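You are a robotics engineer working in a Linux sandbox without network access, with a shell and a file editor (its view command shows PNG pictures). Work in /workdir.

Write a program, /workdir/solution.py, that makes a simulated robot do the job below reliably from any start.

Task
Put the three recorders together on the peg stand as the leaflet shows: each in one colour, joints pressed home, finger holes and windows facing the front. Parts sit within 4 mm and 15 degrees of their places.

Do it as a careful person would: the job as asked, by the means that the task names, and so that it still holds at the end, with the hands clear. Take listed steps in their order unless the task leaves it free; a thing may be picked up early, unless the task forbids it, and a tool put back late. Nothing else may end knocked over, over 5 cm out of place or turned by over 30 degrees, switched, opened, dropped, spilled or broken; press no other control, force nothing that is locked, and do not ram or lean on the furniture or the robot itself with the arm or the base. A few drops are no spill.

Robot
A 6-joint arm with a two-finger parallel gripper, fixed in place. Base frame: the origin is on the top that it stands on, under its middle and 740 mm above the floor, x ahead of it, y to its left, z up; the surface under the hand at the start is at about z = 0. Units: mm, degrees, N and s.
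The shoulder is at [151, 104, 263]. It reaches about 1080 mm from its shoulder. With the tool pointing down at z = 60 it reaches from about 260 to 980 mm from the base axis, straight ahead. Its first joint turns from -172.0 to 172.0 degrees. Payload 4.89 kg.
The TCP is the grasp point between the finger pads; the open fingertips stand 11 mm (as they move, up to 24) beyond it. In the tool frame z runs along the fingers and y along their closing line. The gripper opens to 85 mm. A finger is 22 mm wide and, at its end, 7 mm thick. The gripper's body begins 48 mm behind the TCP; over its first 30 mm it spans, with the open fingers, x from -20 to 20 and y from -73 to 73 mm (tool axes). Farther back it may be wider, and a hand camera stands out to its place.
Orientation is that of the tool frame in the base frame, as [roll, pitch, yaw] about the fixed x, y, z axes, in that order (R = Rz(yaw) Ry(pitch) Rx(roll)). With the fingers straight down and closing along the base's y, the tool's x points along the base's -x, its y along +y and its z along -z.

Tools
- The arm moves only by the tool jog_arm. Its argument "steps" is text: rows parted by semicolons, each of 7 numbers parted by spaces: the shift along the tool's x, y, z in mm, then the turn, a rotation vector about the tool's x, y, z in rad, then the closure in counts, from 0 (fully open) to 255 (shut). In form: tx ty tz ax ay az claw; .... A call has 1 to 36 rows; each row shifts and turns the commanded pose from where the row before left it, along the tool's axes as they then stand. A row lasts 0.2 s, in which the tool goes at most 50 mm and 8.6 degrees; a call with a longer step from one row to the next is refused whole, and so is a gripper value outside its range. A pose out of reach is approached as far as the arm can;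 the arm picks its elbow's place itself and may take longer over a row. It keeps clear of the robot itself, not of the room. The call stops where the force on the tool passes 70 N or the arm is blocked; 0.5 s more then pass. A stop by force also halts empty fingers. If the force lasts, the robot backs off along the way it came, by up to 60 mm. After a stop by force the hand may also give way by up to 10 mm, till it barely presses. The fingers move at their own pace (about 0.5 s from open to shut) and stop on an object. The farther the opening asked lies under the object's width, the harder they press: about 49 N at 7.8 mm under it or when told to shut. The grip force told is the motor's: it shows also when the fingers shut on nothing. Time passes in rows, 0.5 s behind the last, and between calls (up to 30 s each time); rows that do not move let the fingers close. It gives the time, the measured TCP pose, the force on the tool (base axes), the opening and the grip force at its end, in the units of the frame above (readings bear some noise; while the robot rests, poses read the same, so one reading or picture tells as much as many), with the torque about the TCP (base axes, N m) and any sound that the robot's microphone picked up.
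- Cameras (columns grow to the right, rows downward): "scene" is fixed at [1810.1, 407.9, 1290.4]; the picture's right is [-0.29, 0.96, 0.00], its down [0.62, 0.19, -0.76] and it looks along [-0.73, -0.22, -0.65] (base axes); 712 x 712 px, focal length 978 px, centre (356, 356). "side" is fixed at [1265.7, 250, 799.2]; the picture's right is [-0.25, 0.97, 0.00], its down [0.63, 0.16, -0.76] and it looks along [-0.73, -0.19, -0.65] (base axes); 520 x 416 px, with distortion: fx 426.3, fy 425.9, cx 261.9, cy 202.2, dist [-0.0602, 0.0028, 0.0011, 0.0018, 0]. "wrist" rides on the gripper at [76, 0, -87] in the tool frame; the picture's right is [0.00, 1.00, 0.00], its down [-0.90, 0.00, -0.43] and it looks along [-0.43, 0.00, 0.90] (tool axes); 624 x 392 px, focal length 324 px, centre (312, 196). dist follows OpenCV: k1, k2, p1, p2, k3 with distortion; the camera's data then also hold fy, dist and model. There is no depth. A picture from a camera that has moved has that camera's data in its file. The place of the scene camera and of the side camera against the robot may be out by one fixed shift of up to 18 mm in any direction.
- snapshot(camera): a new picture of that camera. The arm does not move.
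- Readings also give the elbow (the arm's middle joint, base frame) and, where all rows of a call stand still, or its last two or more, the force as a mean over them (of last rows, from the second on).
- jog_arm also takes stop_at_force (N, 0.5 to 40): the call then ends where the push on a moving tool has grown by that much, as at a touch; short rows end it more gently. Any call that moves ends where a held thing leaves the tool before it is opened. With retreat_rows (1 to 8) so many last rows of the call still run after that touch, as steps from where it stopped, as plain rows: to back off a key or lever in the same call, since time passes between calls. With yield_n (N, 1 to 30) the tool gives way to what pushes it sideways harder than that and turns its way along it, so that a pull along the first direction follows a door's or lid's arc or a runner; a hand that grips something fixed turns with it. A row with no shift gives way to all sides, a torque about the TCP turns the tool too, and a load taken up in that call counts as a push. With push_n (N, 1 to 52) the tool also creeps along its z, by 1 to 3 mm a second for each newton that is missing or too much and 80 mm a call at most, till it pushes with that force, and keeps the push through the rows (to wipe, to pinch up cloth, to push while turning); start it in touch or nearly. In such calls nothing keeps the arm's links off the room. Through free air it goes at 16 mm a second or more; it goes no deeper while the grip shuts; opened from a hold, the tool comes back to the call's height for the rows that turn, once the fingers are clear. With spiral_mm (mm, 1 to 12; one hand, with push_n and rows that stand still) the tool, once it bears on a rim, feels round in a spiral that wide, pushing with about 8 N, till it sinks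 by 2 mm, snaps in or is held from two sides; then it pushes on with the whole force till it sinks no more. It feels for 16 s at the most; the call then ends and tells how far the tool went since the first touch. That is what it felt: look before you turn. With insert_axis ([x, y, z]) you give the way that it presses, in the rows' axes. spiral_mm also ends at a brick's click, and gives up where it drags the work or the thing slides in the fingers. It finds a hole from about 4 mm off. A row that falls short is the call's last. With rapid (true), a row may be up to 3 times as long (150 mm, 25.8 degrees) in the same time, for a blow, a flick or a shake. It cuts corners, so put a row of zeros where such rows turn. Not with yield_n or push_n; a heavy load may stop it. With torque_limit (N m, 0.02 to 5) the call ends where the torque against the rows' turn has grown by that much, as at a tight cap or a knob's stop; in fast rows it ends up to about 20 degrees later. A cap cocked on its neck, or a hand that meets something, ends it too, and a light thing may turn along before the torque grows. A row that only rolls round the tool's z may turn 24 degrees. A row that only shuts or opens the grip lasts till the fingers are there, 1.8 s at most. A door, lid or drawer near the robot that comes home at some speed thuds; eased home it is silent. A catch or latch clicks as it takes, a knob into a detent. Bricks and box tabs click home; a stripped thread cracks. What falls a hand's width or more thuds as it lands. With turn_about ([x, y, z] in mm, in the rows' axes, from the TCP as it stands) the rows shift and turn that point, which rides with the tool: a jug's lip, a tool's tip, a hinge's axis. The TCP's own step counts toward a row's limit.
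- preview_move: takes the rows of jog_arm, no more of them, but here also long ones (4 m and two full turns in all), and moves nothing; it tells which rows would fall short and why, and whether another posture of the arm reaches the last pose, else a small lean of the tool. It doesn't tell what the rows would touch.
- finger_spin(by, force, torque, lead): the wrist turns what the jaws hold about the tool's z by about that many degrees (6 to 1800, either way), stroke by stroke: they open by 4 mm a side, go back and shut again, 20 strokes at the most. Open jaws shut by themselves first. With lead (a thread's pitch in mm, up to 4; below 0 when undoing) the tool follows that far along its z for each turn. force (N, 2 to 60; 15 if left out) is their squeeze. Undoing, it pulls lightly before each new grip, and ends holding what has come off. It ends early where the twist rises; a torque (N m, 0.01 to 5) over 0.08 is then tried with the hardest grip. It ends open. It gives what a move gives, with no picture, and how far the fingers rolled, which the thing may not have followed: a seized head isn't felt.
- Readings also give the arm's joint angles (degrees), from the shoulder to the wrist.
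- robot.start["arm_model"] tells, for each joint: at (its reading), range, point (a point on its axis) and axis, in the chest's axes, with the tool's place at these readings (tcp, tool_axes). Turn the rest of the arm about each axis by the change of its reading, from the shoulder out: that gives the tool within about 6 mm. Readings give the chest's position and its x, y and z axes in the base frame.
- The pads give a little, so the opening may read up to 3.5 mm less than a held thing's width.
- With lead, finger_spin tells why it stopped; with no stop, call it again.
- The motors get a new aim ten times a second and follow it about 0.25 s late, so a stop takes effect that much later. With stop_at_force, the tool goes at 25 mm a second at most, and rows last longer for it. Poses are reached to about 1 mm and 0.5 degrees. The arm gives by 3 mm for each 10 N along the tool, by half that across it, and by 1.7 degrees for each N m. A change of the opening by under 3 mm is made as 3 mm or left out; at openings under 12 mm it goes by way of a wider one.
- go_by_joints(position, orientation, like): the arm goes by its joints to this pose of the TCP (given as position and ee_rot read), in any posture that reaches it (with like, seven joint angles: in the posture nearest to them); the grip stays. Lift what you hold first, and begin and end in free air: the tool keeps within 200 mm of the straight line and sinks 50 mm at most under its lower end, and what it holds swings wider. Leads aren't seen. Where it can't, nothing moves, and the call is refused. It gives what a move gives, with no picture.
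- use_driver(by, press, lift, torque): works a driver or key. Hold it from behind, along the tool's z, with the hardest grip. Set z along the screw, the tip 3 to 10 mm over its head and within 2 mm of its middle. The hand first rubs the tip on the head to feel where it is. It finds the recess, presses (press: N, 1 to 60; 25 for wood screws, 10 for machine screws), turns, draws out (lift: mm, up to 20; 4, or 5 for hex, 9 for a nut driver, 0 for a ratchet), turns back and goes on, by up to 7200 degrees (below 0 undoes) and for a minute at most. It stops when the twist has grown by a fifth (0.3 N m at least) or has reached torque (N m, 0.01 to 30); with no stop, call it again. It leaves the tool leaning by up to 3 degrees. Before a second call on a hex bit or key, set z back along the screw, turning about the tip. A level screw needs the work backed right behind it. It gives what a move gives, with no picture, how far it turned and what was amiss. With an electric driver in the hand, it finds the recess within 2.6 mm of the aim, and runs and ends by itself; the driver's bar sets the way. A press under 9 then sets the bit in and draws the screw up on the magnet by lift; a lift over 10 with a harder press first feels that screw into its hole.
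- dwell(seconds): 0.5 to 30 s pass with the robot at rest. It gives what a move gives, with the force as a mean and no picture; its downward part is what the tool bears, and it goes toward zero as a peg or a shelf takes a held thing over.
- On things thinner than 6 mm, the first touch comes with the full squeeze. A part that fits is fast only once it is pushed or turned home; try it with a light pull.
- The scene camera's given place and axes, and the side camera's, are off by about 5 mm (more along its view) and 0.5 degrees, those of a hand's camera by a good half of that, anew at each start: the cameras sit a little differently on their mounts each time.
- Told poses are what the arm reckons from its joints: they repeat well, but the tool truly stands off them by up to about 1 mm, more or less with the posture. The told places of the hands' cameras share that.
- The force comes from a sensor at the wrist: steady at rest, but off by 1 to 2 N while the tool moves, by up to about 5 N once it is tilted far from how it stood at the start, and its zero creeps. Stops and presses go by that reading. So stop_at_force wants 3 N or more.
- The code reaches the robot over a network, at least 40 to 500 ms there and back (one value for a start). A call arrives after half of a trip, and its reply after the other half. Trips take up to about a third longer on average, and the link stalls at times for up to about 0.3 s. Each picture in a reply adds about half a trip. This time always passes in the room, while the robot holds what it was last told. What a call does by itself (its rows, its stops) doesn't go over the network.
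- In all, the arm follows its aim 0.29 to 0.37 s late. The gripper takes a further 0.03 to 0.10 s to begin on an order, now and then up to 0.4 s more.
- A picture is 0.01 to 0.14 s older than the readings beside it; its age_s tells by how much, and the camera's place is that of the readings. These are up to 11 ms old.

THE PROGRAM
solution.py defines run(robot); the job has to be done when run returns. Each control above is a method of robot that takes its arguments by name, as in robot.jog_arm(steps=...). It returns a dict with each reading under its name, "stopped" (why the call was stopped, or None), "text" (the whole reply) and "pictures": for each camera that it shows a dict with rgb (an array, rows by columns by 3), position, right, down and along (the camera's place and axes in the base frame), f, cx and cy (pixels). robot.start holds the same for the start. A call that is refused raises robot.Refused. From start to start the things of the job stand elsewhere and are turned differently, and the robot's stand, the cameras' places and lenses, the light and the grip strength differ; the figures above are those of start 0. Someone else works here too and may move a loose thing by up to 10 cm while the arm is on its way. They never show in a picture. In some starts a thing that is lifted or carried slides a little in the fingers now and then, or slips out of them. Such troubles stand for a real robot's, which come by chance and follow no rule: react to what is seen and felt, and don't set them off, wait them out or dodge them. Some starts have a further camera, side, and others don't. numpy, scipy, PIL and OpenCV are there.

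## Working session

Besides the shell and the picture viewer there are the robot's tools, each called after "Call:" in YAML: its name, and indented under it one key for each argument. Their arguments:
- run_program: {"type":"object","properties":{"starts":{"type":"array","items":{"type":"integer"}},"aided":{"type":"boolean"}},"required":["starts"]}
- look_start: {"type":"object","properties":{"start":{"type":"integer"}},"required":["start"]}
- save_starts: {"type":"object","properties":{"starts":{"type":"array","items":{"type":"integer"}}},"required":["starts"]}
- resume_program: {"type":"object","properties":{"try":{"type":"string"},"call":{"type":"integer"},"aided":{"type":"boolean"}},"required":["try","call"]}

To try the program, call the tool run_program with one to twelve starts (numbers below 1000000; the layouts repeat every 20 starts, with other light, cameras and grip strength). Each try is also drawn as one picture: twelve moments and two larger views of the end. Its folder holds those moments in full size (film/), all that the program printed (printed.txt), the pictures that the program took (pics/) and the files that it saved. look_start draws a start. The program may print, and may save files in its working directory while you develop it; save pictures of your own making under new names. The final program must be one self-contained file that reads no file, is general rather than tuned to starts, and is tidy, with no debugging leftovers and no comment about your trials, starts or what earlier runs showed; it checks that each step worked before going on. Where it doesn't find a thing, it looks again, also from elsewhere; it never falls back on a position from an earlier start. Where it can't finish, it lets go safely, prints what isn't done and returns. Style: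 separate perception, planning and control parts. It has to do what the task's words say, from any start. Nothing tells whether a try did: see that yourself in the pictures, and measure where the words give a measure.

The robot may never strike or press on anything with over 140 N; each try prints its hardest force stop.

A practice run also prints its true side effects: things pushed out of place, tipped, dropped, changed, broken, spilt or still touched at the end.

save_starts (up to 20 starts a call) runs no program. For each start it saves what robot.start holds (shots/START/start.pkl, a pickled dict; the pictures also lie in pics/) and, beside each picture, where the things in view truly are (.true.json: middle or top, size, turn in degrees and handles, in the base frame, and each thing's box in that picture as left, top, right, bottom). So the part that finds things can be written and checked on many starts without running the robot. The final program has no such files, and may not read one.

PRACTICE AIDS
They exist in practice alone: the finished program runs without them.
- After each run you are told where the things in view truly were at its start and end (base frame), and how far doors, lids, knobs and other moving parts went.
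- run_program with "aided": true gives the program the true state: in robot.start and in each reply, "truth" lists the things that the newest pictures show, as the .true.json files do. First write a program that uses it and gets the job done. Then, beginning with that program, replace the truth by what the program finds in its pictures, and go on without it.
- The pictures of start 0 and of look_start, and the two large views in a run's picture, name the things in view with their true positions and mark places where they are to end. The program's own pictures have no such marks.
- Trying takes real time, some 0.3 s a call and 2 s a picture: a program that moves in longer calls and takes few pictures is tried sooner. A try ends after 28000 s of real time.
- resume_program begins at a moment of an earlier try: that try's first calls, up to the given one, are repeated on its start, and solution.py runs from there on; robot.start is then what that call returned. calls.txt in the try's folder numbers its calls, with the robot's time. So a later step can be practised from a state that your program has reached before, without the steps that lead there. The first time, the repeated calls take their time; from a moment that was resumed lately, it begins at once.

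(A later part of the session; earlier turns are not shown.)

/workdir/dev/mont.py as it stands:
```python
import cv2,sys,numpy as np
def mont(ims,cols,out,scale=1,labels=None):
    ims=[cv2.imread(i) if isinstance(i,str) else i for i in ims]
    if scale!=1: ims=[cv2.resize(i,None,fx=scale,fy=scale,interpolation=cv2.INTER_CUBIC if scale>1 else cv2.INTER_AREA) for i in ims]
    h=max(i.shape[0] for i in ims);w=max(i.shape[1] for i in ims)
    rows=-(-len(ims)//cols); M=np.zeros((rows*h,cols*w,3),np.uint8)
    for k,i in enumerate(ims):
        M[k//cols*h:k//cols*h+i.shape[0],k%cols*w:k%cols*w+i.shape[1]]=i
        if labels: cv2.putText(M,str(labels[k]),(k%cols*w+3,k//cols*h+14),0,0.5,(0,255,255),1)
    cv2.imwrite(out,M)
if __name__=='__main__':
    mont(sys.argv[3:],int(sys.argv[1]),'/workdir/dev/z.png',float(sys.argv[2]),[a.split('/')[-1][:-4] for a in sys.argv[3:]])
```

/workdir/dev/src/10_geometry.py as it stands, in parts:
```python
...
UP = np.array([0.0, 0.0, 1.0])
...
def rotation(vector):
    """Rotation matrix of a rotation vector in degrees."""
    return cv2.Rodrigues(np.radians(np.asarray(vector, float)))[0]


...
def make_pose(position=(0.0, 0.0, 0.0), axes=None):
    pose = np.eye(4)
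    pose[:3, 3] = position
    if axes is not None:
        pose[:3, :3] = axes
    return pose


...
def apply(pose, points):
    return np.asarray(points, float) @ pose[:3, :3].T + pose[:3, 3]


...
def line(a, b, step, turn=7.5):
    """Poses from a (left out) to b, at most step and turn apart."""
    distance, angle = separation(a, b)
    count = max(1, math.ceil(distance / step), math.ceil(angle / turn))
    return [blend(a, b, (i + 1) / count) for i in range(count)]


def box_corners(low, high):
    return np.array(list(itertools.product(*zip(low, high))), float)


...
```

Call:
run_program:
  starts: [1,2,3,4,5,7,8,9,10,11]
  aided: true

```text
start 1: the program ran to its end; ended at 62 s after 28 calls; force stops 0; side effects: none; picture: runs/006_start1/film.png
truly, at the start (base frame, mm): recorder peg stand middle [412.0, -408.0, 49.0], turned 47.0 degrees; recorder foot joint middle [477.0, -186.0, 43.0], turned 41.0 degrees; recorder foot joint middle [344.0, -737.0, 43.0], turned 148.0 degrees; recorder foot joint middle [347.0, -667.0, 43.0], turned 53.0 degrees; recorder middle joint middle [416.0, -809.0, 96.0], turned 118.0 degrees; recorder head joint middle [421.0, -669.0, 76.0], turned 138.0 degrees; recorder middle joint middle [510.0, -31.0, 96.0], turned 151.0 degrees; recorder head joint middle [549.0, -147.0, 26.0], turned -109.0 degrees; recorder middle joint middle [418.0, -739.0, 96.0], turned 33.0 degrees; recorder head joint middle [458.0, -119.0, 76.0], turned 66.0 degrees; drying board middle [493.0, -109.0, 21.0], turned 106.0 degrees; leaflet middle [145.0, -375.0, 133.0], turned 89.0 degrees; pin cap middle [380.0, 40.0, 7.0], turned 90.0 degrees; pin cap middle [415.0, 40.0, 7.0], turned 90.0 degrees; pin cap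 middle [345.0, 40.0, 7.0], turned 90.0 degrees; pin cap middle [450.0, 40.0, 7.0], turned 90.0 degrees
truly, at the end (base frame, mm): recorder peg stand middle [412.0, -408.0, 49.0], turned 47.0 degrees; recorder foot joint middle [477.0, -186.0, 43.0], turned 41.0 degrees; recorder foot joint middle [344.0, -737.0, 43.0], turned 148.0 degrees; recorder foot joint middle [347.0, -667.0, 43.0], turned 53.0 degrees; recorder middle joint middle [416.0, -809.0, 96.0], turned 118.0 degrees; recorder head joint middle [421.0, -669.0, 76.0], turned 138.0 degrees; recorder middle joint middle [510.0, -31.0, 96.0], turned 151.0 degrees; recorder head joint middle [549.0, -147.0, 26.0], turned -109.0 degrees; recorder middle joint middle [418.0, -739.0, 96.0], turned 33.0 degrees; recorder head joint middle [458.0, -119.0, 76.0], turned 66.0 degrees; leaflet middle [145.0, -375.0, 133.0], turned 89.0 degrees
1.2 [0.7 0.1] None 0.1
7.4 [0.2 0.2] None 0.1
9.4 [0.6 0.6] None 0.4
12.7 [1.5 0.6] None 0.5
16.1 [0.4 0.3] None 0.4
19.4 [1.3 0.2] None 0.2
26.3 [0.9 0.4] None 0.3
29.1 [1.4 0.6] None 0.6
31.8 [1.4 0.4] None 0.3
39.9 [2.  0.5] None 0.9
43.6 [1.5 0.4] None 0.3
45.3 [1.  0.6] None 0.5
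56.6 [3.4 0.5] None 0.6
62.1 [1.6 0.5] None 0.5
real 87.93167471885681

start 2: the program ran to its end; ended at 62 s after 28 calls; force stops 0; side effects: none; picture: runs/006_start2/film.png
truly, at the start (base frame, mm): recorder peg stand middle [353.0, -352.0, 49.0], turned -85.0 degrees; recorder foot joint middle [521.0, -152.0, 43.0], turned -7.0 degrees; recorder foot joint middle [337.0, -709.0, 43.0], turned 150.0 degrees; recorder foot joint middle [337.0, -639.0, 43.0], turned 55.0 degrees; recorder middle joint middle [411.0, -780.0, 96.0], turned 120.0 degrees; recorder head joint middle [411.0, -640.0, 76.0], turned 140.0 degrees; recorder middle joint middle [658.0, -73.0, 96.0], turned 103.0 degrees; recorder head joint middle [552.0, -168.0, 26.0], turned 167.0 degrees; recorder middle joint middle [411.0, -710.0, 96.0], turned 35.0 degrees; recorder head joint middle [456.0, 9.0, 16.0], turned 128.0 degrees; leaflet middle [136.0, -365.0, 133.0], turned 89.0 degrees
truly, at the end (base frame, mm): recorder peg stand middle [353.0, -352.0, 49.0], turned -85.0 degrees; recorder foot joint middle [521.0, -152.0, 43.0], turned -7.0 degrees; recorder foot joint middle [337.0, -709.0, 43.0], turned 150.0 degrees; recorder foot joint middle [337.0, -639.0, 43.0], turned 55.0 degrees; recorder middle joint middle [411.0, -780.0, 96.0], turned 120.0 degrees; recorder head joint middle [411.0, -640.0, 76.0], turned 140.0 degrees; recorder middle joint middle [658.0, -73.0, 96.0], turned 103.0 degrees; recorder head joint middle [552.0, -168.0, 26.0], turned 167.0 degrees; recorder middle joint middle [411.0, -710.0, 96.0], turned 35.0 degrees; recorder head joint middle [456.0, 9.0, 16.0], turned 128.0 degrees; leaflet middle [136.0, -365.0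, 133.0], turned 89.0 degrees
1.4 [0.4 0.1] None 0.1
5.1 [0.4 0.3] None 0.3
7.1 [0.6 0.5] None 0.5
10.4 [1.8 0.3] None 0.2
13.8 [0.7 0.2] None 0.2
17.2 [1.2 0.3] None 0.2
24.3 [1.5 0.2] None 0.3
27.9 [0.9 0.4] None 0.4
30.7 [1.2 0.4] None 0.6
40.0 [0.9 0.3] None 0.3
42.8 [1.5 0.3] None 0.6
44.8 [0.8 0.4] None 0.5
56.5 [1.2 0.2] None 0.2
62.1 [1.9 0.7] None 0.3
real 88.65489053726196

start 3: the program ran to its end; ended at 73 s after 28 calls; force stops 0; side effects: none; picture: runs/006_start3/film.png
truly, at the start (base frame, mm): recorder peg stand middle [563.0, 130.0, 49.0], turned 153.0 degrees; recorder foot joint middle [619.0, 310.0, 43.0], turned -147.0 degrees; recorder foot joint middle [336.0, -95.0, 43.0], turned 119.0 degrees; recorder foot joint middle [372.0, -35.0, 43.0], turned 24.0 degrees; recorder middle joint middle [364.0, -193.0, 96.0], turned 89.0 degrees; recorder head joint middle [435.0, -73.0, 76.0], turned 109.0 degrees; recorder middle joint middle [762.0, 370.0, 96.0], turned 88.0 degrees; recorder head joint middle [649.0, 225.0, 15.0], turned -120.0 degrees; recorder middle joint middle [400.0, -133.0, 96.0], turned 4.0 degrees; recorder head joint middle [661.0, 376.0, 76.0], turned 3.0 degrees
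truly, at the end (base frame, mm): recorder peg stand middle [563.0, 130.0, 49.0], turned 153.0 degrees; recorder foot joint middle [619.0, 310.0, 43.0], turned -147.0 degrees; recorder foot joint middle [336.0, -95.0, 43.0], turned 119.0 degrees; recorder foot joint middle [372.0, -35.0, 43.0], turned 24.0 degrees; recorder middle joint middle [364.0, -193.0, 96.0], turned 89.0 degrees; recorder head joint middle [435.0, -73.0, 76.0], turned 109.0 degrees; recorder middle joint middle [762.0, 370.0, 96.0], turned 88.0 degrees; recorder head joint middle [649.0, 225.0, 15.0], turned -120.0 degrees; recorder middle joint middle [400.0, -133.0, 96.0], turned 4.0 degrees; recorder head joint middle [661.0, 376.0, 76.0], turned 3.0 degrees; leaflet middle [395.0, 401.0, 133.0], turned 52.0 degrees; drying board middle [368.0, -114.0, 21.0], turned 59.0 degrees; drying board middle [686.0, 349.0, 21.0], turned 43.0 degrees
1.3 [0.2 0.1] None 0.1
7.7 [0.9 0.3] None 0.3
11.6 [0.3 0.6] None 0.4
15.6 [1.2 0.4] None 0.4
19.6 [0.9 0.2] None 0.2
23.5 [0.3 0.3] None 0.2
31.1 [1.1 0.6] None 0.4
34.5 [0.5 0.4] None 0.3
37.8 [1.3 0.4] None 0.4
46.7 [0.8 0.1] None 0.1
50.1 [0.8 0.2] None 0.2
53.4 [0.5 0.3] None 0.3
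66.2 [4.7 0.7] None 0.5
72.3 [1.  0.2] None 0.2
real 103.84042811393738

start 4: the program ran to its end; ended at 57 s after 28 calls; force stops 0; side effects: none; picture: runs/006_start4/film.png
truly, at the start (base frame, mm): recorder peg stand middle [537.0, -413.0, 49.0], turned 8.0 degrees; recorder foot joint middle [393.0, -283.0, 43.0], turned 32.0 degrees; recorder foot joint middle [392.0, -696.0, 43.0], turned 149.0 degrees; recorder foot joint middle [393.0, -626.0, 43.0], turned 54.0 degrees; recorder middle joint middle [464.0, -768.0, 96.0], turned 119.0 degrees; recorder head joint middle [467.0, -628.0, 76.0], turned 139.0 degrees; recorder middle joint middle [449.0, -135.0, 96.0], turned 142.0 degrees; recorder head joint middle [465.0, -257.0, 26.0], turned 15.0 degrees; recorder middle joint middle [466.0, -698.0, 96.0], turned 34.0 degrees; recorder head joint middle [385.0, -213.0, 76.0], turned 57.0 degrees; drying board middle [421.0, -209.0, 21.0], turned 97.0 degrees; pin cap middle [515.0, 40.0, 7.0], turned 90.0 degrees; pin cap middle [550.0, 40.0, 7.0], turned 90.0 degrees; pin cap middle [480.0, 40.0, 7.0], turned 90.0 degrees; pin cap middle [585.0, 40.0, 7.0], turned 90.0 degrees; pin cap middle [445.0, 40.0, 7.0], turned 90.0 degrees
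truly, at the end (base frame, mm): recorder peg stand middle [537.0, -413.0, 49.0], turned 8.0 degrees; recorder foot joint middle [393.0, -283.0, 43.0], turned 32.0 degrees; recorder foot joint middle [392.0, -696.0, 43.0], turned 149.0 degrees; recorder foot joint middle [393.0, -626.0, 43.0], turned 54.0 degrees; recorder middle joint middle [464.0, -768.0, 96.0], turned 119.0 degrees; recorder head joint middle [467.0, -628.0, 76.0], turned 139.0 degrees; recorder middle joint middle [449.0, -135.0, 96.0], turned 142.0 degrees; recorder head joint middle [465.0, -257.0, 26.0], turned 15.0 degrees; recorder middle joint middle [466.0, -698.0, 96.0], turned 34.0 degrees; recorder head joint middle [385.0, -213.0, 76.0], turned 57.0 degrees; leaflet middle [200.0, -498.0, 133.0], turned 90.0 degrees; drying board middle [421.0, -209.0, 21.0], turned 97.0 degrees; drying board middle [429.0, -697.0, 21.0], turned 89.0 degrees
1.5 [0.6 0.1] None 0.1
7.2 [1.4 0.4] None 0.3
9.5 [0.7 0.7] None 0.7
12.3 [1.1 0.2] None 0.2
15.4 [0.9 0.4] None 0.2
18.5 [1.2 0.5] None 0.4
25.1 [0.9 0.2] None 0.2
27.6 [1.8 0.4] None 0.4
30.2 [2.1 0.1] None 0.3
38.3 [2.2 0.5] None 1.0
40.8 [2.  0.4] None 0.2
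42.8 [0.7 0.3] None 0.7
51.8 [2.1 0.6] None 0.4
57.0 [0.9 0.4] None 0.3
real 84.19496774673462

start 5: the program ran to its end; ended at 71 s after 28 calls; force stops 0; side effects: none; picture: runs/006_start5/film.png
truly, at the start (base frame, mm): recorder peg stand middle [513.0, 175.0, 49.0], turned 45.0 degrees; recorder foot joint middle [773.0, 124.0, 43.0], turned 3.0 degrees; recorder foot joint middle [443.0, -164.0, 43.0], turned -47.0 degrees; recorder foot joint middle [509.0, -117.0, 43.0], turned -13.0 degrees; recorder middle joint middle [408.0, -238.0, 96.0], turned 52.0 degrees; recorder head joint middle [537.0, -185.0, 76.0], turned 72.0 degrees; recorder middle joint middle [893.0, 227.0, 96.0], turned 113.0 degrees; recorder head joint middle [842.0, 117.0, 28.0], turned 105.0 degrees; recorder middle joint middle [473.0, -212.0, 96.0], turned -33.0 degrees; recorder head joint middle [799.0, 189.0, 76.0], turned 28.0 degrees; drying board middle [458.0, -178.0, 21.0], turned 22.0 degrees
truly, at the end (base frame, mm): recorder peg stand middle [513.0, 175.0, 49.0], turned 45.0 degrees; recorder foot joint middle [773.0, 124.0, 43.0], turned 3.0 degrees; recorder foot joint middle [443.0, -164.0, 43.0], turned -47.0 degrees; recorder foot joint middle [509.0, -117.0, 43.0], turned -13.0 degrees; recorder middle joint middle [408.0, -238.0, 96.0], turned 52.0 degrees; recorder head joint middle [537.0, -185.0, 76.0], turned 72.0 degrees; recorder middle joint middle [893.0, 227.0, 96.0], turned 113.0 degrees; recorder head joint middle [842.0, 117.0, 28.0], turned 105.0 degrees; recorder middle joint middle [473.0, -212.0, 96.0], turned -33.0 degrees; recorder head joint middle [799.0, 189.0, 76.0], turned 28.0 degrees; leaflet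 middle [367.0, 295.0, 133.0], turned 40.0 degrees
1.2 [0.7 0.1] None 0.0
5.8 [0.9 0.5] None 0.4
9.6 [1.6 0.5] None 0.5
13.2 [0.5 0.2] None 0.2
16.8 [1.  0.4] None 0.2
20.6 [1.7 0.3] None 0.4
27.9 [1.3 0.3] None 0.3
31.2 [1.1 0.4] None 0.2
34.4 [0.8 0.2] None 0.3
43.0 [1.  0.2] None 0.3
47.0 [2.  0.5] None 0.8
50.3 [0.3 0.3] None 0.3
64.2 [2.3 0.3] None 0.3
70.1 [1.  0.2] None 0.3
real 101.56630110740662

start 7: the program ran to its end; ended at 66 s after 29 calls; force stops 0; side effects: none; picture: runs/006_start7/film.png
truly, at the start (base frame, mm): recorder peg stand middle [617.0, 78.0, 49.0], turned -39.0 degrees; recorder foot joint middle [793.0, 228.0, 43.0], turned -47.0 degrees; recorder foot joint middle [375.0, -142.0, 43.0], turned 116.0 degrees; recorder foot joint middle [414.0, -84.0, 43.0], turned 21.0 degrees; recorder middle joint middle [396.0, -242.0, 96.0], turned 86.0 degrees; recorder head joint middle [475.0, -126.0, 76.0], turned 106.0 degrees; recorder middle joint middle [949.0, 202.0, 96.0], turned 63.0 degrees; recorder head joint middle [795.0, 160.0, 25.0], turned -45.0 degrees; recorder middle joint middle [436.0, -184.0, 96.0], turned 1.0 degrees; recorder head joint middle [859.0, 250.0, 76.0], turned -22.0 degrees; leaflet middle [470.0, 319.0, 133.0], turned 48.0 degrees; patch chart middle [194.0, 386.0, 170.0], turned -135.0 degrees
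truly, at the end (base frame, mm): recorder peg stand middle [617.0, 78.0, 49.0], turned -39.0 degrees; recorder foot joint middle [793.0, 228.0, 43.0], turned -47.0 degrees; recorder foot joint middle [375.0, -142.0, 43.0], turned 116.0 degrees; recorder foot joint middle [414.0, -84.0, 43.0], turned 21.0 degrees; recorder middle joint middle [396.0, -242.0, 96.0], turned 86.0 degrees; recorder head joint middle [475.0, -126.0, 76.0], turned 106.0 degrees; recorder middle joint middle [949.0, 202.0, 96.0], turned 63.0 degrees; recorder head joint middle [795.0, 160.0, 25.0], turned -45.0 degrees; recorder middle joint middle [436.0, -184.0, 96.0], turned 1.0 degrees; recorder head joint middle [859.0, 250.0, 76.0], turned -22.0 degrees; leaflet middle [470.0, 319.0, 133.0], turned 48.0 degrees; drying board middle [405.0, -163.0, 21.0], turned 56.0 degrees
1.1 [0.4 0.1] None 0.1
11.9 [0.5 0.2] None 0.2
15.0 [0.5 0.4] None 0.4
18.0 [1.6 0.4] None 0.3
21.1 [1.4 0.1] None 0.2
24.1 [0.8 0.1] None 0.2
30.7 [0.6 0.2] None 0.3
33.1 [0.9 0.3] None 0.3
36.4 [1.  0.2] None 0.2
44.4 [2.1 0.3] None 0.2
47.7 [2.  0.5] None 0.8
50.1 [1.9 0.5] None 0.7
60.6 [2.8 0.5] None 0.4
65.8 [1.3 0.3] None 0.3
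real 98.3959846496582

start 8: the program ran to its end; ended at 70 s after 28 calls; force stops 0; side effects: none; picture: runs/006_start8/film.png
truly, at the start (base frame, mm): recorder peg stand middle [445.0, 68.0, 49.0], turned 128.0 degrees; recorder foot joint middle [513.0, 323.0, 43.0], turned -23.0 degrees; recorder foot joint middle [370.0, -161.0, 43.0], turned 79.0 degrees; recorder foot joint middle [436.0, -138.0, 43.0], turned -16.0 degrees; recorder middle joint middle [327.0, -253.0, 96.0], turned 49.0 degrees; recorder head joint middle [463.0, -184.0, 26.0], turned -112.0 degrees; recorder middle joint middle [666.0, 362.0, 96.0], turned 87.0 degrees; recorder head joint middle [562.0, 268.0, 76.0], turned 67.0 degrees; recorder middle joint middle [394.0, -231.0, 96.0], turned -36.0 degrees; recorder head joint middle [565.0, 370.0, 76.0], turned 2.0 degrees; leaflet middle [311.0, 348.0, 133.0], turned 42.0 degrees; drying board middle [590.0, 342.0, 21.0], turned 42.0 degrees; pin cap middle [672.0, 445.0, 7.0], turned 45.0 degrees; pin cap middle [697.0, 421.0, 7.0], turned 45.0 degrees; pin cap middle [721.0, 396.0, 7.0], turned 45.0 degrees; pin cap middle [746.0, 371.0, 7.0], turned 45.0 degrees
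truly, at the end (base frame, mm): recorder peg stand middle [445.0, 68.0, 49.0], turned 128.0 degrees; recorder foot joint middle [513.0, 323.0, 43.0], turned -23.0 degrees; recorder foot joint middle [370.0, -161.0, 43.0], turned 79.0 degrees; recorder foot joint middle [436.0, -138.0, 43.0], turned -16.0 degrees; recorder middle joint middle [327.0, -253.0, 96.0], turned 49.0 degrees; recorder head joint middle [463.0, -184.0, 26.0], turned -112.0 degrees; recorder middle joint middle [666.0, 362.0, 96.0], turned 87.0 degrees; recorder head joint middle [562.0, 268.0, 76.0], turned 67.0 degrees; recorder middle joint middle [394.0, -231.0, 96.0], turned -36.0 degrees; recorder head joint middle [565.0, 370.0, 76.0], turned 2.0 degrees; drying board middle [382.0, -196.0, 21.0], turned 19.0 degrees; leaflet middle [311.0, 348.0, 133.0], turned 42.0 degrees
1.5 [0.7 0.1] None 0.1
8.8 [1.2 0.2] None 0.2
12.3 [0.6 0.2] None 0.2
15.8 [0.8 0.4] None 0.4
19.1 [1.2 0.4] None 0.3
22.4 [2.1 0.3] None 0.2
29.5 [1.1 0.4] None 0.5
32.4 [0.3 0.4] None 0.4
35.4 [1.3 0.3] None 0.2
43.8 [1.2 0.4] None 0.4
46.7 [0.6 0.2] None 0.3
49.5 [0.4 0.5] None 0.4
63.6 [2.  0.4] None 0.6
69.4 [0.5 0.3] None 0.4
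real 102.05211043357849

start 9: the program ran to its end; ended at 70 s after 29 calls; force stops 0; side effects: none; picture: runs/006_start9/film.png
truly, at the start (base frame, mm): recorder peg stand middle [435.0, 115.0, 49.0], turned 50.0 degrees; recorder foot joint middle [682.0, 199.0, 43.0], turned 4.0 degrees; recorder foot joint middle [455.0, -118.0, 43.0], turned 77.0 degrees; recorder foot joint middle [522.0, -98.0, 43.0], turned -18.0 degrees; recorder middle joint middle [409.0, -209.0, 96.0], turned 47.0 degrees; recorder head joint middle [564.0, -169.0, 25.0], turned 161.0 degrees; recorder middle joint middle [802.0, 304.0, 96.0], turned 114.0 degrees; recorder head joint middle [838.0, 115.0, 16.0], turned 145.0 degrees; recorder middle joint middle [476.0, -189.0, 96.0], turned -38.0 degrees; recorder head joint middle [708.0, 265.0, 76.0], turned 29.0 degrees; leaflet middle [300.0, 291.0, 133.0], turned 36.0 degrees; pin cap middle [742.0, 445.0, 7.0], turned 45.0 degrees; pin cap middle [767.0, 421.0, 7.0], turned 45.0 degrees; pin cap middle [792.0, 396.0, 7.0], turned 45.0 degrees; drying board middle [742.0, 252.0, 21.0], turned 69.0 degrees; pin cap middle [817.0, 371.0, 7.0], turned 45.0 degrees
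truly, at the end (base frame, mm): recorder peg stand middle [435.0, 115.0, 49.0], turned 50.0 degrees; recorder foot joint middle [682.0, 199.0, 43.0], turned 4.0 degrees; recorder foot joint middle [455.0, -118.0, 43.0], turned 77.0 degrees; recorder foot joint middle [522.0, -98.0, 43.0], turned -18.0 degrees; recorder middle joint middle [409.0, -209.0, 96.0], turned 47.0 degrees; recorder head joint middle [564.0, -169.0, 25.0], turned 161.0 degrees; recorder middle joint middle [802.0, 304.0, 96.0], turned 114.0 degrees; recorder head joint middle [838.0, 115.0, 16.0], turned 145.0 degrees; recorder middle joint middle [476.0, -189.0, 96.0], turned -38.0 degrees; recorder head joint middle [708.0, 265.0, 76.0], turned 29.0 degrees; leaflet middle [311.0, 298.0, 133.0], turned 36.0 degrees; drying board middle [466.0, -153.0, 21.0], turned 17.0 degrees
1.1 [0.3 0.1] None 0.1
11.8 [0.5 0.2] None 0.3
15.1 [0.6 0.3] None 0.3
18.4 [1.2 0.2] None 0.2
21.6 [0.8 0.3] None 0.3
24.8 [1.1 0.5] None 0.5
31.6 [1.1 0.3] None 0.2
34.4 [0.8 0.3] None 0.3
37.2 [1.5 0.3] None 0.3
45.2 [1.5 0.3] None 0.3
47.9 [0.6 0.3] None 0.2
50.5 [2.3 0.3] None 0.3
64.1 [4.  0.4] None 0.8
69.5 [1.  0.5] None 0.6
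real 100.23592495918274

start 10: the program ran to its end; ended at 60 s after 28 calls; force stops 0; side effects: none; picture: runs/006_start10/film.png
truly, at the start (base frame, mm): recorder peg stand middle [423.0, -397.0, 49.0], turned 113.0 degrees; recorder foot joint middle [431.0, -161.0, 43.0], turned 28.0 degrees; recorder foot joint middle [431.0, -742.0, 43.0], turned 151.0 degrees; recorder foot joint middle [431.0, -672.0, 43.0], turned 56.0 degrees; recorder middle joint middle [506.0, -811.0, 96.0], turned 121.0 degrees; recorder head joint middle [505.0, -671.0, 76.0], turned 141.0 degrees; recorder middle joint middle [497.0, -17.0, 96.0], turned 138.0 degrees; recorder head joint middle [589.0, -156.0, 16.0], turned 178.0 degrees; recorder middle joint middle [505.0, -741.0, 96.0], turned 36.0 degrees; recorder head joint middle [296.0, -118.0, 16.0], turned -168.0 degrees; patch chart middle [-36.0, -490.0, 170.0], turned -90.0 degrees; leaflet middle [185.0, -392.0, 133.0], turned 93.0 degrees
truly, at the end (base frame, mm): recorder peg stand middle [423.0, -397.0, 49.0], turned 113.0 degrees; recorder foot joint middle [431.0, -161.0, 43.0], turned 28.0 degrees; recorder foot joint middle [431.0, -742.0, 43.0], turned 151.0 degrees; recorder foot joint middle [431.0, -672.0, 43.0], turned 56.0 degrees; recorder middle joint middle [506.0, -811.0, 96.0], turned 121.0 degrees; recorder head joint middle [505.0, -671.0, 76.0], turned 141.0 degrees; recorder middle joint middle [497.0, -17.0, 96.0], turned 138.0 degrees; recorder head joint middle [589.0, -156.0, 16.0], turned 178.0 degrees; recorder middle joint middle [505.0, -741.0, 96.0], turned 36.0 degrees; recorder head joint middle [296.0, -118.0, 16.0], turned -168.0 degrees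; leaflet middle [185.0, -392.0, 133.0], turned 93.0 degrees
1.2 [0.3 0. ] None 0.1
5.6 [0.2 0.4] None 0.3
7.6 [0.7 0.6] None 0.6
10.7 [0.7 0.1] None 0.3
13.9 [0.4 0.4] None 0.3
17.3 [1.1 0.2] None 0.2
24.1 [0.8 0.3] None 0.3
26.8 [1.1 0.2] None 0.6
29.4 [1.1 0.4] None 0.3
37.5 [0.3 0.4] None 0.4
41.0 [1.  0.3] None 0.2
42.9 [0.7 0.4] None 0.5
54.4 [2.1 0.5] None 0.6
59.8 [1.2 0.3] None 0.4
real 86.06808733940125

start 11: the program ran to its end; ended at 64 s after 28 calls; force stops 0; side effects: none; picture: runs/006_start11/film.png
truly, at the start (base frame, mm): recorder peg stand middle [563.0, -51.0, 49.0], turned 176.0 degrees; recorder foot joint middle [439.0, 172.0, 43.0], turned 58.0 degrees; recorder foot joint middle [785.0, -218.0, 43.0], turned 162.0 degrees; recorder foot joint middle [770.0, -149.0, 43.0], turned 67.0 degrees; recorder middle joint middle [872.0, -270.0, 96.0], turned 132.0 degrees; recorder head joint middle [842.0, -133.0, 76.0], turned 152.0 degrees; recorder middle joint middle [424.0, 330.0, 96.0], turned 168.0 degrees; recorder head joint middle [500.0, 230.0, 26.0], turned -99.0 degrees; recorder middle joint middle [857.0, -202.0, 96.0], turned 47.0 degrees; recorder head joint middle [401.0, 231.0, 76.0], turned 83.0 degrees; leaflet middle [326.0, -193.0, 133.0], turned 130.0 degrees; drying board middle [432.0, 251.0, 21.0], turned 123.0 degrees
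truly, at the end (base frame, mm): recorder peg stand middle [563.0, -51.0, 49.0], turned 176.0 degrees; recorder foot joint middle [439.0, 172.0, 43.0], turned 58.0 degrees; recorder foot joint middle [785.0, -218.0, 43.0], turned 162.0 degrees; recorder foot joint middle [770.0, -149.0, 43.0], turned 67.0 degrees; recorder middle joint middle [872.0, -270.0, 96.0], turned 132.0 degrees; recorder head joint middle [842.0, -133.0, 76.0], turned 152.0 degrees; recorder middle joint middle [424.0, 330.0, 96.0], turned 168.0 degrees; recorder head joint middle [500.0, 230.0, 26.0], turned -99.0 degrees; recorder middle joint middle [857.0, -202.0, 96.0], turned 47.0 degrees; recorder head joint middle [401.0, 231.0, 76.0], turned 83.0 degrees; leaflet middle [326.0, -194.0, 133.0], turned 130.0 degrees; drying board middle [821.0, -210.0, 21.0], turned 102.0 degrees
1.6 [0.5 0.1] None 0.1
8.0 [0.8 0.3] None 0.2
11.2 [1.2 0.6] None 0.5
14.5 [1.  0.3] None 0.3
17.7 [0.8 0.6] None 0.4
21.0 [1.6 0.4] None 0.4
27.8 [1.3 0.5] None 0.5
30.5 [1.2 0.2] None 0.3
33.1 [1.5 0.4] None 0.3
41.4 [1.2 0.4] None 0.4
44.0 [2.  0.4] None 0.4
46.8 [1.5 0.2] None 0.5
58.6 [2.1 0.5] None 0.5
64.0 [0.6 0.5] None 0.4
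real 94.21108841896057
```

```bash
cd /workdir; cp solution.py dev/survey_collect.py; rm -f dev/z.png; cat > dev/a.py <<'E'
from u import *
L=pickle.load(open('/workdir/runs/006_start9/log.pkl','rb'))
print([(r.get('last',r)['joint angles'][:2],[t['centre'][:2] for t in r['truth'] if 'leaf' in t['name']]) for r in L])
L=pickle.load(open('/workdir/runs/006_start10/log.pkl','rb'))[1:]+L[1:]
mont([r['pictures']['wrist']['rgb'][:,:,::-1] for r in L[:11]+L[14:23]],4,'/workdir/dev/z.png',.75,range(99))
E
python3 dev/a.py
```

```text
[([28.9, 19.8], [[300.0, 291.0]]), ([-59.4, -5.3], []), ([-29.4, -5.4], []), ([0.6, -5.6], [[311.0, 298.0]]), ([30.5, -5.5], [[311.0, 298.0]]), ([60.3, -5.2], [[311.0, 298.0]]), ([61.6, 34.2], []), ([39.5, 34.0], []), ([17.6, 34.2], []), ([-4.4, 34.1], []), ([-26.4, 34.1], []), ([-48.3, 34.0], []), ([1.9, -17.3], [[311.0, 298.0]]), ([-9.6, -18.0], [[311.0, 298.0]])]
```

View /workdir/dev/z.png

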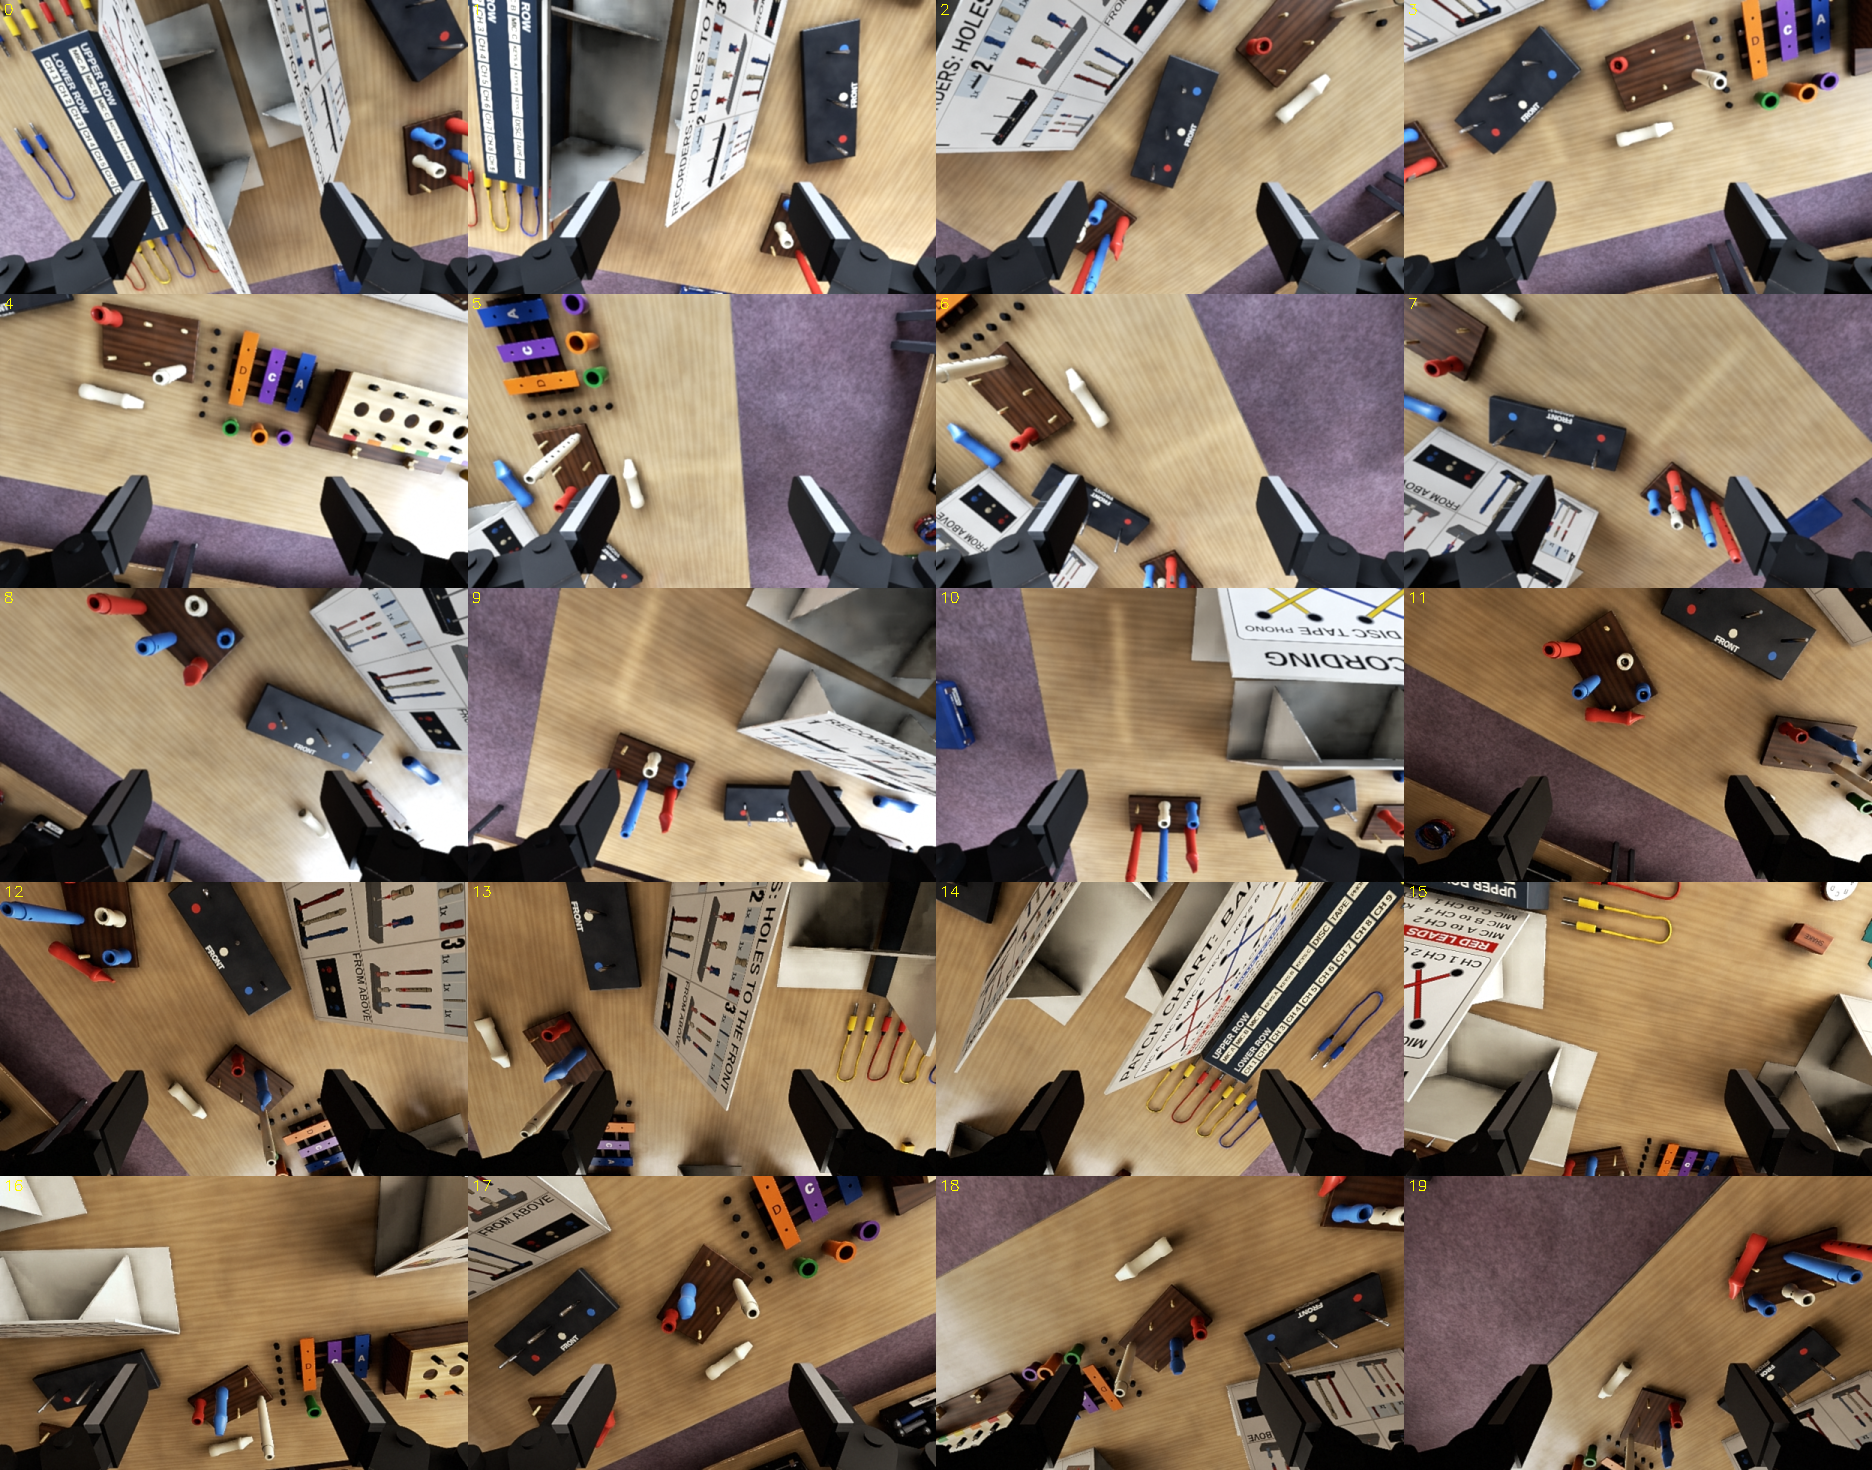

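```bash
cd /workdir; rm -f dev/z.png
cat > dev/src/20_models.py <<'E'
# ======================================================================================
# Models of the things and of the hand
# ======================================================================================

COLOURS = ("red", "ivory", "blue")

# The stand's frame lies on the table under its middle, with x toward the front.
STAND_SIZE = np.array([110.0, 290.0, 23.0])
PEG_PITCH, PEG_X, PEG_TOP, PEG_RADIUS = 95.0, -8.0, 98.0, 3.5
DOT_X, DOT_RADIUS = 24.0, 8.4
BOARD_SIZE = np.array([190.0, 125.0, 12.0])
BOARD_PINS = [(x, y) for x in (-70.0, 0.0, 70.0) for y in (-37.5, 37.5)]
PIN_TOP, PIN_RADIUS = 42.0, 3.0
PALM = 48.0


@dataclass(eq=False)
class Shape:
    """A recorder joint: z runs up its bore from the lower end, x points to its front."""

    name: str
    sections: np.ndarray  # rows: z, half depth (x), half width (y), offset to the front
    marks: list           # dark holes and windows: z, angle, half height, half width, is round
    bore: float           # radius of the opening in the top
    home: float           # height of the lower end over the table, once pressed home
    travel: float         # how far it overlaps what it is pushed onto
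    grip: float           # height of the TCP on the joint, when it is held from above

    def __post_init__(self):
        self.sections = np.array([s if len(s) == 4 else (s[0], s[1], s[1], 0.0)
                                  for s in self.sections], float)
        self.length = self.sections[-1, 0]
        self.radius = self.sections[:, 2].max()
        around = np.linspace(0.0, 2 * np.pi, 28, endpoint=False)
        z, depth, width, offset = (column[:, None] for column in self.sections.T)
        self.rings = np.stack([offset + depth * np.cos(around), width * np.sin(around),
                               z + 0.0 * around], -1)

    def radius_at(self, z):
        return np.interp(z, self.sections[:, 0], self.sections[:, 2])

    def spine(self, spacing, inset=0.0):
        z = np.linspace(inset, self.length - inset, math.ceil(self.length / spacing) + 1)
        return np.outer(z, UP)

    def balls(self):
        """Rows of x, y, z and radius that together fill the joint."""
        spine = self.spine(7.0, inset=6.0)
        return np.column_stack([spine, self.radius_at(spine[:, 2])])


FOOT = Shape("foot",
             [(0, 15.0), (3, 15.0), (8, 13.0), (15, 10.5), (35, 11.0), (41, 13.7), (57, 13.7),
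              (62, 12.3)],
             [(27.0, 13.0, 3.0, 3.0, True), (27.0, -19.0, 2.1, 2.1, True)],
             bore=8.8, home=23.0, travel=75.0, grip=54.0)
MIDDLE = Shape("middle",
               [(0, 7.8), (14.9, 7.8), (15, 10.5), (150, 12.0), (150.1, 9.3), (168, 9.1)],
               [(z, 0.0, 3.0, 3.0, True) for z in (49.0, 68.0, 88.0, 108.0, 126.0)]
               + [(31.0, 15.0, 2.1, 2.1, True), (31.0, -15.0, 1.7, 1.7, True),
                  (139.0, 180.0, 2.7, 2.7, True)],
               bore=5.8, home=70.0, travel=28.0, grip=122.0)
HEAD = Shape("head",
             [(0, 14.0), (4, 15.3), (19, 15.3), (27, 12.7), (84, 12.7), (90, 15.0), (96, 15.0),
              (99, 13.6, 13.8, 0.2), (110, 8.0, 12.0, 4.5), (120, 5.0, 10.3, 6.0),
              (128, 3.0, 8.5, 6.5)],
             [(69.0, 0.0, 12.5, 5.0, False)],
             bore=0.0, home=220.0, travel=18.0, grip=82.0)
SHAPES = (FOOT, MIDDLE, HEAD)


@dataclass(eq=False)
class Part:
    shape: Shape
    colour: str
    pose: np.ndarray = None
    front_known: bool = False
    mounted: bool = False
    views: list = field(default_factory=list)  # pictures that show it where it now is

    def __str__(self):
        return f"{self.colour} {self.shape.name} joint"

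    @property
    def middle(self):
        return apply(self.pose, 0.5 * self.shape.length * UP)

    @property
    def upright(self):
        return self.pose[2, 2] > 0.9


def finger_tip(gap):
    """How far the fingertips stand beyond the TCP at this opening."""
    return math.sqrt(57.15 ** 2 - (gap / 2 - 5.4) ** 2) - 32.7


def hand_boxes(gap):
    """Boxes (low and high corner, tool axes) round the hand; the first four are the fingers."""
    g, tip = gap / 2, finger_tip(gap)
    paired = [(11.0, g, g + 7.5, tip - 6, tip),
              (12.5, g, g + 12.5, tip - 42, tip - 6),
              (15.0, g - 2, g + 24, tip - 50, tip - 37),
              (15.0, g - 2, min(g + 37, 74), tip - 62, tip - 42),
              (20.0, 0.0, min(g + 48, 74), -66.0, -PALM),
              (20.0, 0.0, 72.0, -108.0, -62.0)]
    boxes = []
    for half, inner, outer, back, front in paired:
        boxes.append([(-half, inner, back), (half, outer, front)])
        boxes.append([(-half, -outer, back), (half, -inner, front)])
    boxes += [[(-38, -16, -215), (38, 16, -95)], [(-16, -38, -215), (16, 38, -95)],
              [(-29, -29, -215), (29, 29, -95)], [(-50, -19, -124), (-25, 19, -82)],
              [(30, -12, -132), (75, 12, -102)], [(66, -22, -118), (99, 22, -85)]]
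    return np.array(boxes, float)


E
cat > dev/src/30_view.py <<'E'
# ======================================================================================
# Perception
# ======================================================================================


def ramp(value, zero, one):
    return np.clip((value - zero) / (one - zero), 0.0, 1.0)


def sample(image, pixels, outside=0.0):
    """Bilinear samples of an image at an array of (column, row) places."""
    flat = np.asarray(pixels, np.float32).reshape(-1, 2)
    padded = np.zeros((-(-max(len(flat), 1) // 256) * 256, 2), np.float32)
    padded[:len(flat)] = flat
    values = cv2.remap(image, padded.reshape(-1, 256, 2), None, cv2.INTER_LINEAR,
                       borderMode=cv2.BORDER_CONSTANT, borderValue=(outside,) * 4)
    values = values.reshape((-1,) + image.shape[2:])[:len(flat)]
    return values.reshape(np.shape(pixels)[:-1] + image.shape[2:])


def fill_hull(mask, pixels, value=1):
    hull = cv2.convexHull(np.round(np.clip(pixels, -4000, 4000) * 8).astype(np.int32))
    cv2.fillConvexPoly(mask, hull, value, shift=3)


class Mount:
    """What is learnt about the wrist camera: how it sits off its told place, and its cast."""

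    def __init__(self):
        self.error = np.zeros(6)
        self.correction = np.eye(4)
        self.gain = np.ones(3, np.float32)

    def set_error(self, error):
        self.error = np.array(error)
        self.correction = make_pose(error[:3], rotation(error[3:]))


class View:
    """One picture of the wrist camera, with the pose and opening of the hand that took it."""

    def __init__(self, picture, mount, tool, gap):
        self.rgb = picture["rgb"]
        self.mount, self.tool, self.gap = mount, tool, gap
        self.told = make_pose(picture["position"], np.column_stack(
            [picture["right"], picture["down"], picture["along"]]))
        self.focal = float(picture["f"])
        self.centre = np.array([picture["cx"], picture["cy"]]) - 0.5
        self.open = np.zeros(self.rgb.shape[:2], np.uint8)
        self.open[2:-2, 2:-2] = 1
        for low, high in hand_boxes(gap)[:8]:
            grow = np.array([3.0, 2.5, 3.0])
            fill_hull(self.open, self.project(apply(tool, box_corners(low - grow, high + grow))), 0)
        self._maps = {}

    @property
    def pose(self):
        return self.told @ self.mount.correction

    @property
    def position(self):
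        return self.pose[:3, 3]

    def project(self, points):
        pose = self.pose
        local = (np.asarray(points) - pose[:3, 3]) @ pose[:3, :3]
        return self.centre + self.focal * local[..., :2] / np.maximum(local[..., 2:], 5.0)

    def on_level(self, pixels, height):
        """Where the rays through these pixels meet a level plane."""
        pose = self.pose
        rays = ((np.asarray(pixels) - self.centre) / self.focal) @ pose[:3, :2].T + pose[:3, 2]
        return pose[:3, 3] + rays * (height - pose[2, 3]) / np.minimum(rays[..., 2:], -0.05)

    def shows(self, points):
        """Which of the points are in the picture and not behind the fingers."""
        return sample(self.open, self.project(points)) > 0

E
cat > dev/h.py <<'E'
import sys,glob,pickle,time; sys.path.insert(0,'/workdir/dev')
from mont import mont
for f in sorted(glob.glob('/workdir/dev/src/*.py')): exec(compile(open(f).read(),f,'exec'))
def rpose(r): return make_pose(r['position'],Rotation.from_euler('xyz',r['ee_rot'],degrees=True).as_matrix())
def load(run):
    L=pickle.load(open(f'/workdir/runs/{run}/log.pkl','rb')); m=Mount(); V=[]; T={}
    for r in L:
        for t in r.get('truth',[]): T[(t['name'],tuple(np.round(np.array(t['centre'])/3)))]=t
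        if 'last' in r and 'wrist' in r['pictures']:
            v=View(r['pictures']['wrist'],m,rpose(r['last']),r['last']['finger_gap']); v.truth=r.get('truth'); v.tag=r.get('tag'); v.t=r['last']['t']; V.append(v)
    return V,m,list(T.values())
def tparts(T):
    out=[]
    for t in T:
        for s in SHAPES:
            if s.name+' joint' in t['name']:
                out.append((s,make_pose(np.array(t['centre'])-s.length/2*UP,rotation((t['yaw']-90)*UP)) if t['tilt']<10 else None,t))
    return out
SURV=[f'006_start{s}' for s in (1,2,3,4,5,7,8,9,10,11)]
E
cat > dev/a.py <<'E'
from h import *
ims=[]
for run in SURV+['004_start0']:
    V,m,T=load(run)
    im=np.full((420,520,3),255,np.uint8)
    def plot(c,col):
        c=c.astype(float)+4; x=np.log(c[:,0]/c[:,1]); y=np.log(c[:,1]/c[:,2])
        X=np.clip((x*160+200).astype(int),0,519);Y=np.clip((200-y*160).astype(int),0,419); im[Y,X]=col
    al=np.vstack([cv2.GaussianBlur(v.rgb,(0,0),.8)[v.open>0][::40] for v in V]); al=al[al.max(1)>35]; plot(al,(170,170,170))
    c=al.astype(float)+4; w=(np.log(c[:,1]/c[:,2])>.15)&(c.max(1)>70)&(np.log(c[:,0]/c[:,1])<.6); wood=np.median(c[w],0)
    iv=[]
    for s,P,t in tparts(T):
        if P is None or P[2,3]>20: continue
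        pts=apply(P,s.spine(4,12)); C=np.vstack([sample(v.rgb,v.project(pts))[v.shows(pts)] for v in V]); md=np.median(C,0)
        col=(0,0,255) if md[0]>1.8*md[1] else (255,0,0) if md[2]>md[0] else (0,150,0)
        plot(C,col)
        if col[1]: iv.append(C)
    iv=np.vstack(iv); plot(wood[None]-4,0); x,y=np.log(wood[0]/wood[1]),np.log(wood[1]/wood[2]); cv2.circle(im,(int(x*160+200),int(200-y*160)),4,(0,0,0),1)
    for g in np.arange(-1,2.1,.5): cv2.line(im,(int(g*160+200),0),(int(g*160+200),420),(220,220,220));cv2.line(im,(0,int(200-g*160)),(520,int(200-g*160)),(220,220,220))
    cv2.circle(im,(200,200),2,(0,0,0),-1)
    st=[t for t in V[0].truth+T if 'stand' in t['name']][0]; S=make_pose([*st['centre'][:2],0],rotation((st['yaw']-90)*UP))
    def at(p):
        p=apply(S,[p]); return np.median(np.vstack([sample(v.rgb,v.project(p))[v.shows(p)] for v in (V if run in SURV else V[:5])]),0)
    print(run,'wood',wood-4,'iv',np.percentile(iv,[10,50,90],axis=0).astype(int).tolist(),'dots',at([24,-95,23]),at([24,0,23]),at([24,95,23]),'black',at([10,50,23]))
    ims.append(im)
v=V[20]; o=v.rgb[:,:,::-1].copy(); o[v.open==0]=o[v.open==0]//2+np.uint8([0,80,0]); ims.append(o[:,52:572])
mont(ims,4,'/workdir/dev/z.png',.9,SURV+['0',''])
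E
python3 dev/a.py
```

```text
006_start1 wood [155. 123.  82.] iv [[119, 96, 72], [157, 140, 112], [253, 251, 243]] dots [171.5  49.5  38. ] [218.  208.5 182.5] [ 64. 117. 189.] black [40. 40. 40.]
006_start2 wood [148. 115.  71.] iv [[109, 87, 54], [166, 150, 113], [245, 236, 208]] dots [174.  50.  36.] [208.  194.5 158. ] [ 53.  91. 143.] black [31.5 29.5 27. ]
006_start3 wood [129. 110.  80.] iv [[80, 70, 54], [104, 92, 72], [202, 201, 188]] dots [134.  54.  49.] [194. 195. 182.] [ 51.  97. 174.] black [32. 36. 43.]
006_start4 wood [149. 117.  79.] iv [[103, 80, 53], [177, 155, 124], [255, 255, 248]] dots [157.   41.5  33.5] [205. 196. 172.] [ 53.  96. 163.] black [38. 38. 38.]
006_start5 wood [151. 118.  77.] iv [[55, 47, 47], [113, 89, 63], [207, 196, 173]] dots [175.  48.  36.] [210. 200. 172.] [ 70. 108. 170.] black [38. 35. 35.]
006_start7 wood [150. 117.  80.] iv [[89, 71, 49], [126, 104, 78], [234, 220, 195]] dots [170.   47.   37.5] [209.  196.5 168.5] [ 56. 100. 165.] black [39.5 39.5 41. ]
006_start8 wood [142. 116.  76.] iv [[91, 74, 47], [140, 131, 102], [238, 234, 213]] dots [172.   54.5  43. ] [210. 204. 178.] [ 50.  95. 155.] black [33.5 34.  35. ]
006_start9 wood [152. 117.  76.] iv [[59, 49, 32], [108, 84, 65], [209, 196, 167]] dots [164.  41.  30.] [210. 202. 171.] [ 59.  98. 162.] black [33. 32. 30.]
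006_start10 wood [187. 163. 126.] iv [[139, 121, 95], [191, 175, 147], [255, 255, 254]] dots [198.  81.  77.] [252.  252.5 247. ] [ 88.5 150.  224.5] black [54. 59. 70.]
006_start11 wood [159. 126.  88.] iv [[86, 73, 60], [164, 140, 124], [255, 255, 253]] dots [190.  57.  47.] [233. 225. 206.] [ 70. 121. 205.] black [40. 41. 45.]
004_start0 wood [132. 112.  79.] iv [[66, 52, 41], [92, 80, 58], [210, 212, 196]] dots [158.  48.  39.] [198. 200. 182.] [ 58. 111. 185.] black [32. 36. 40.]
```

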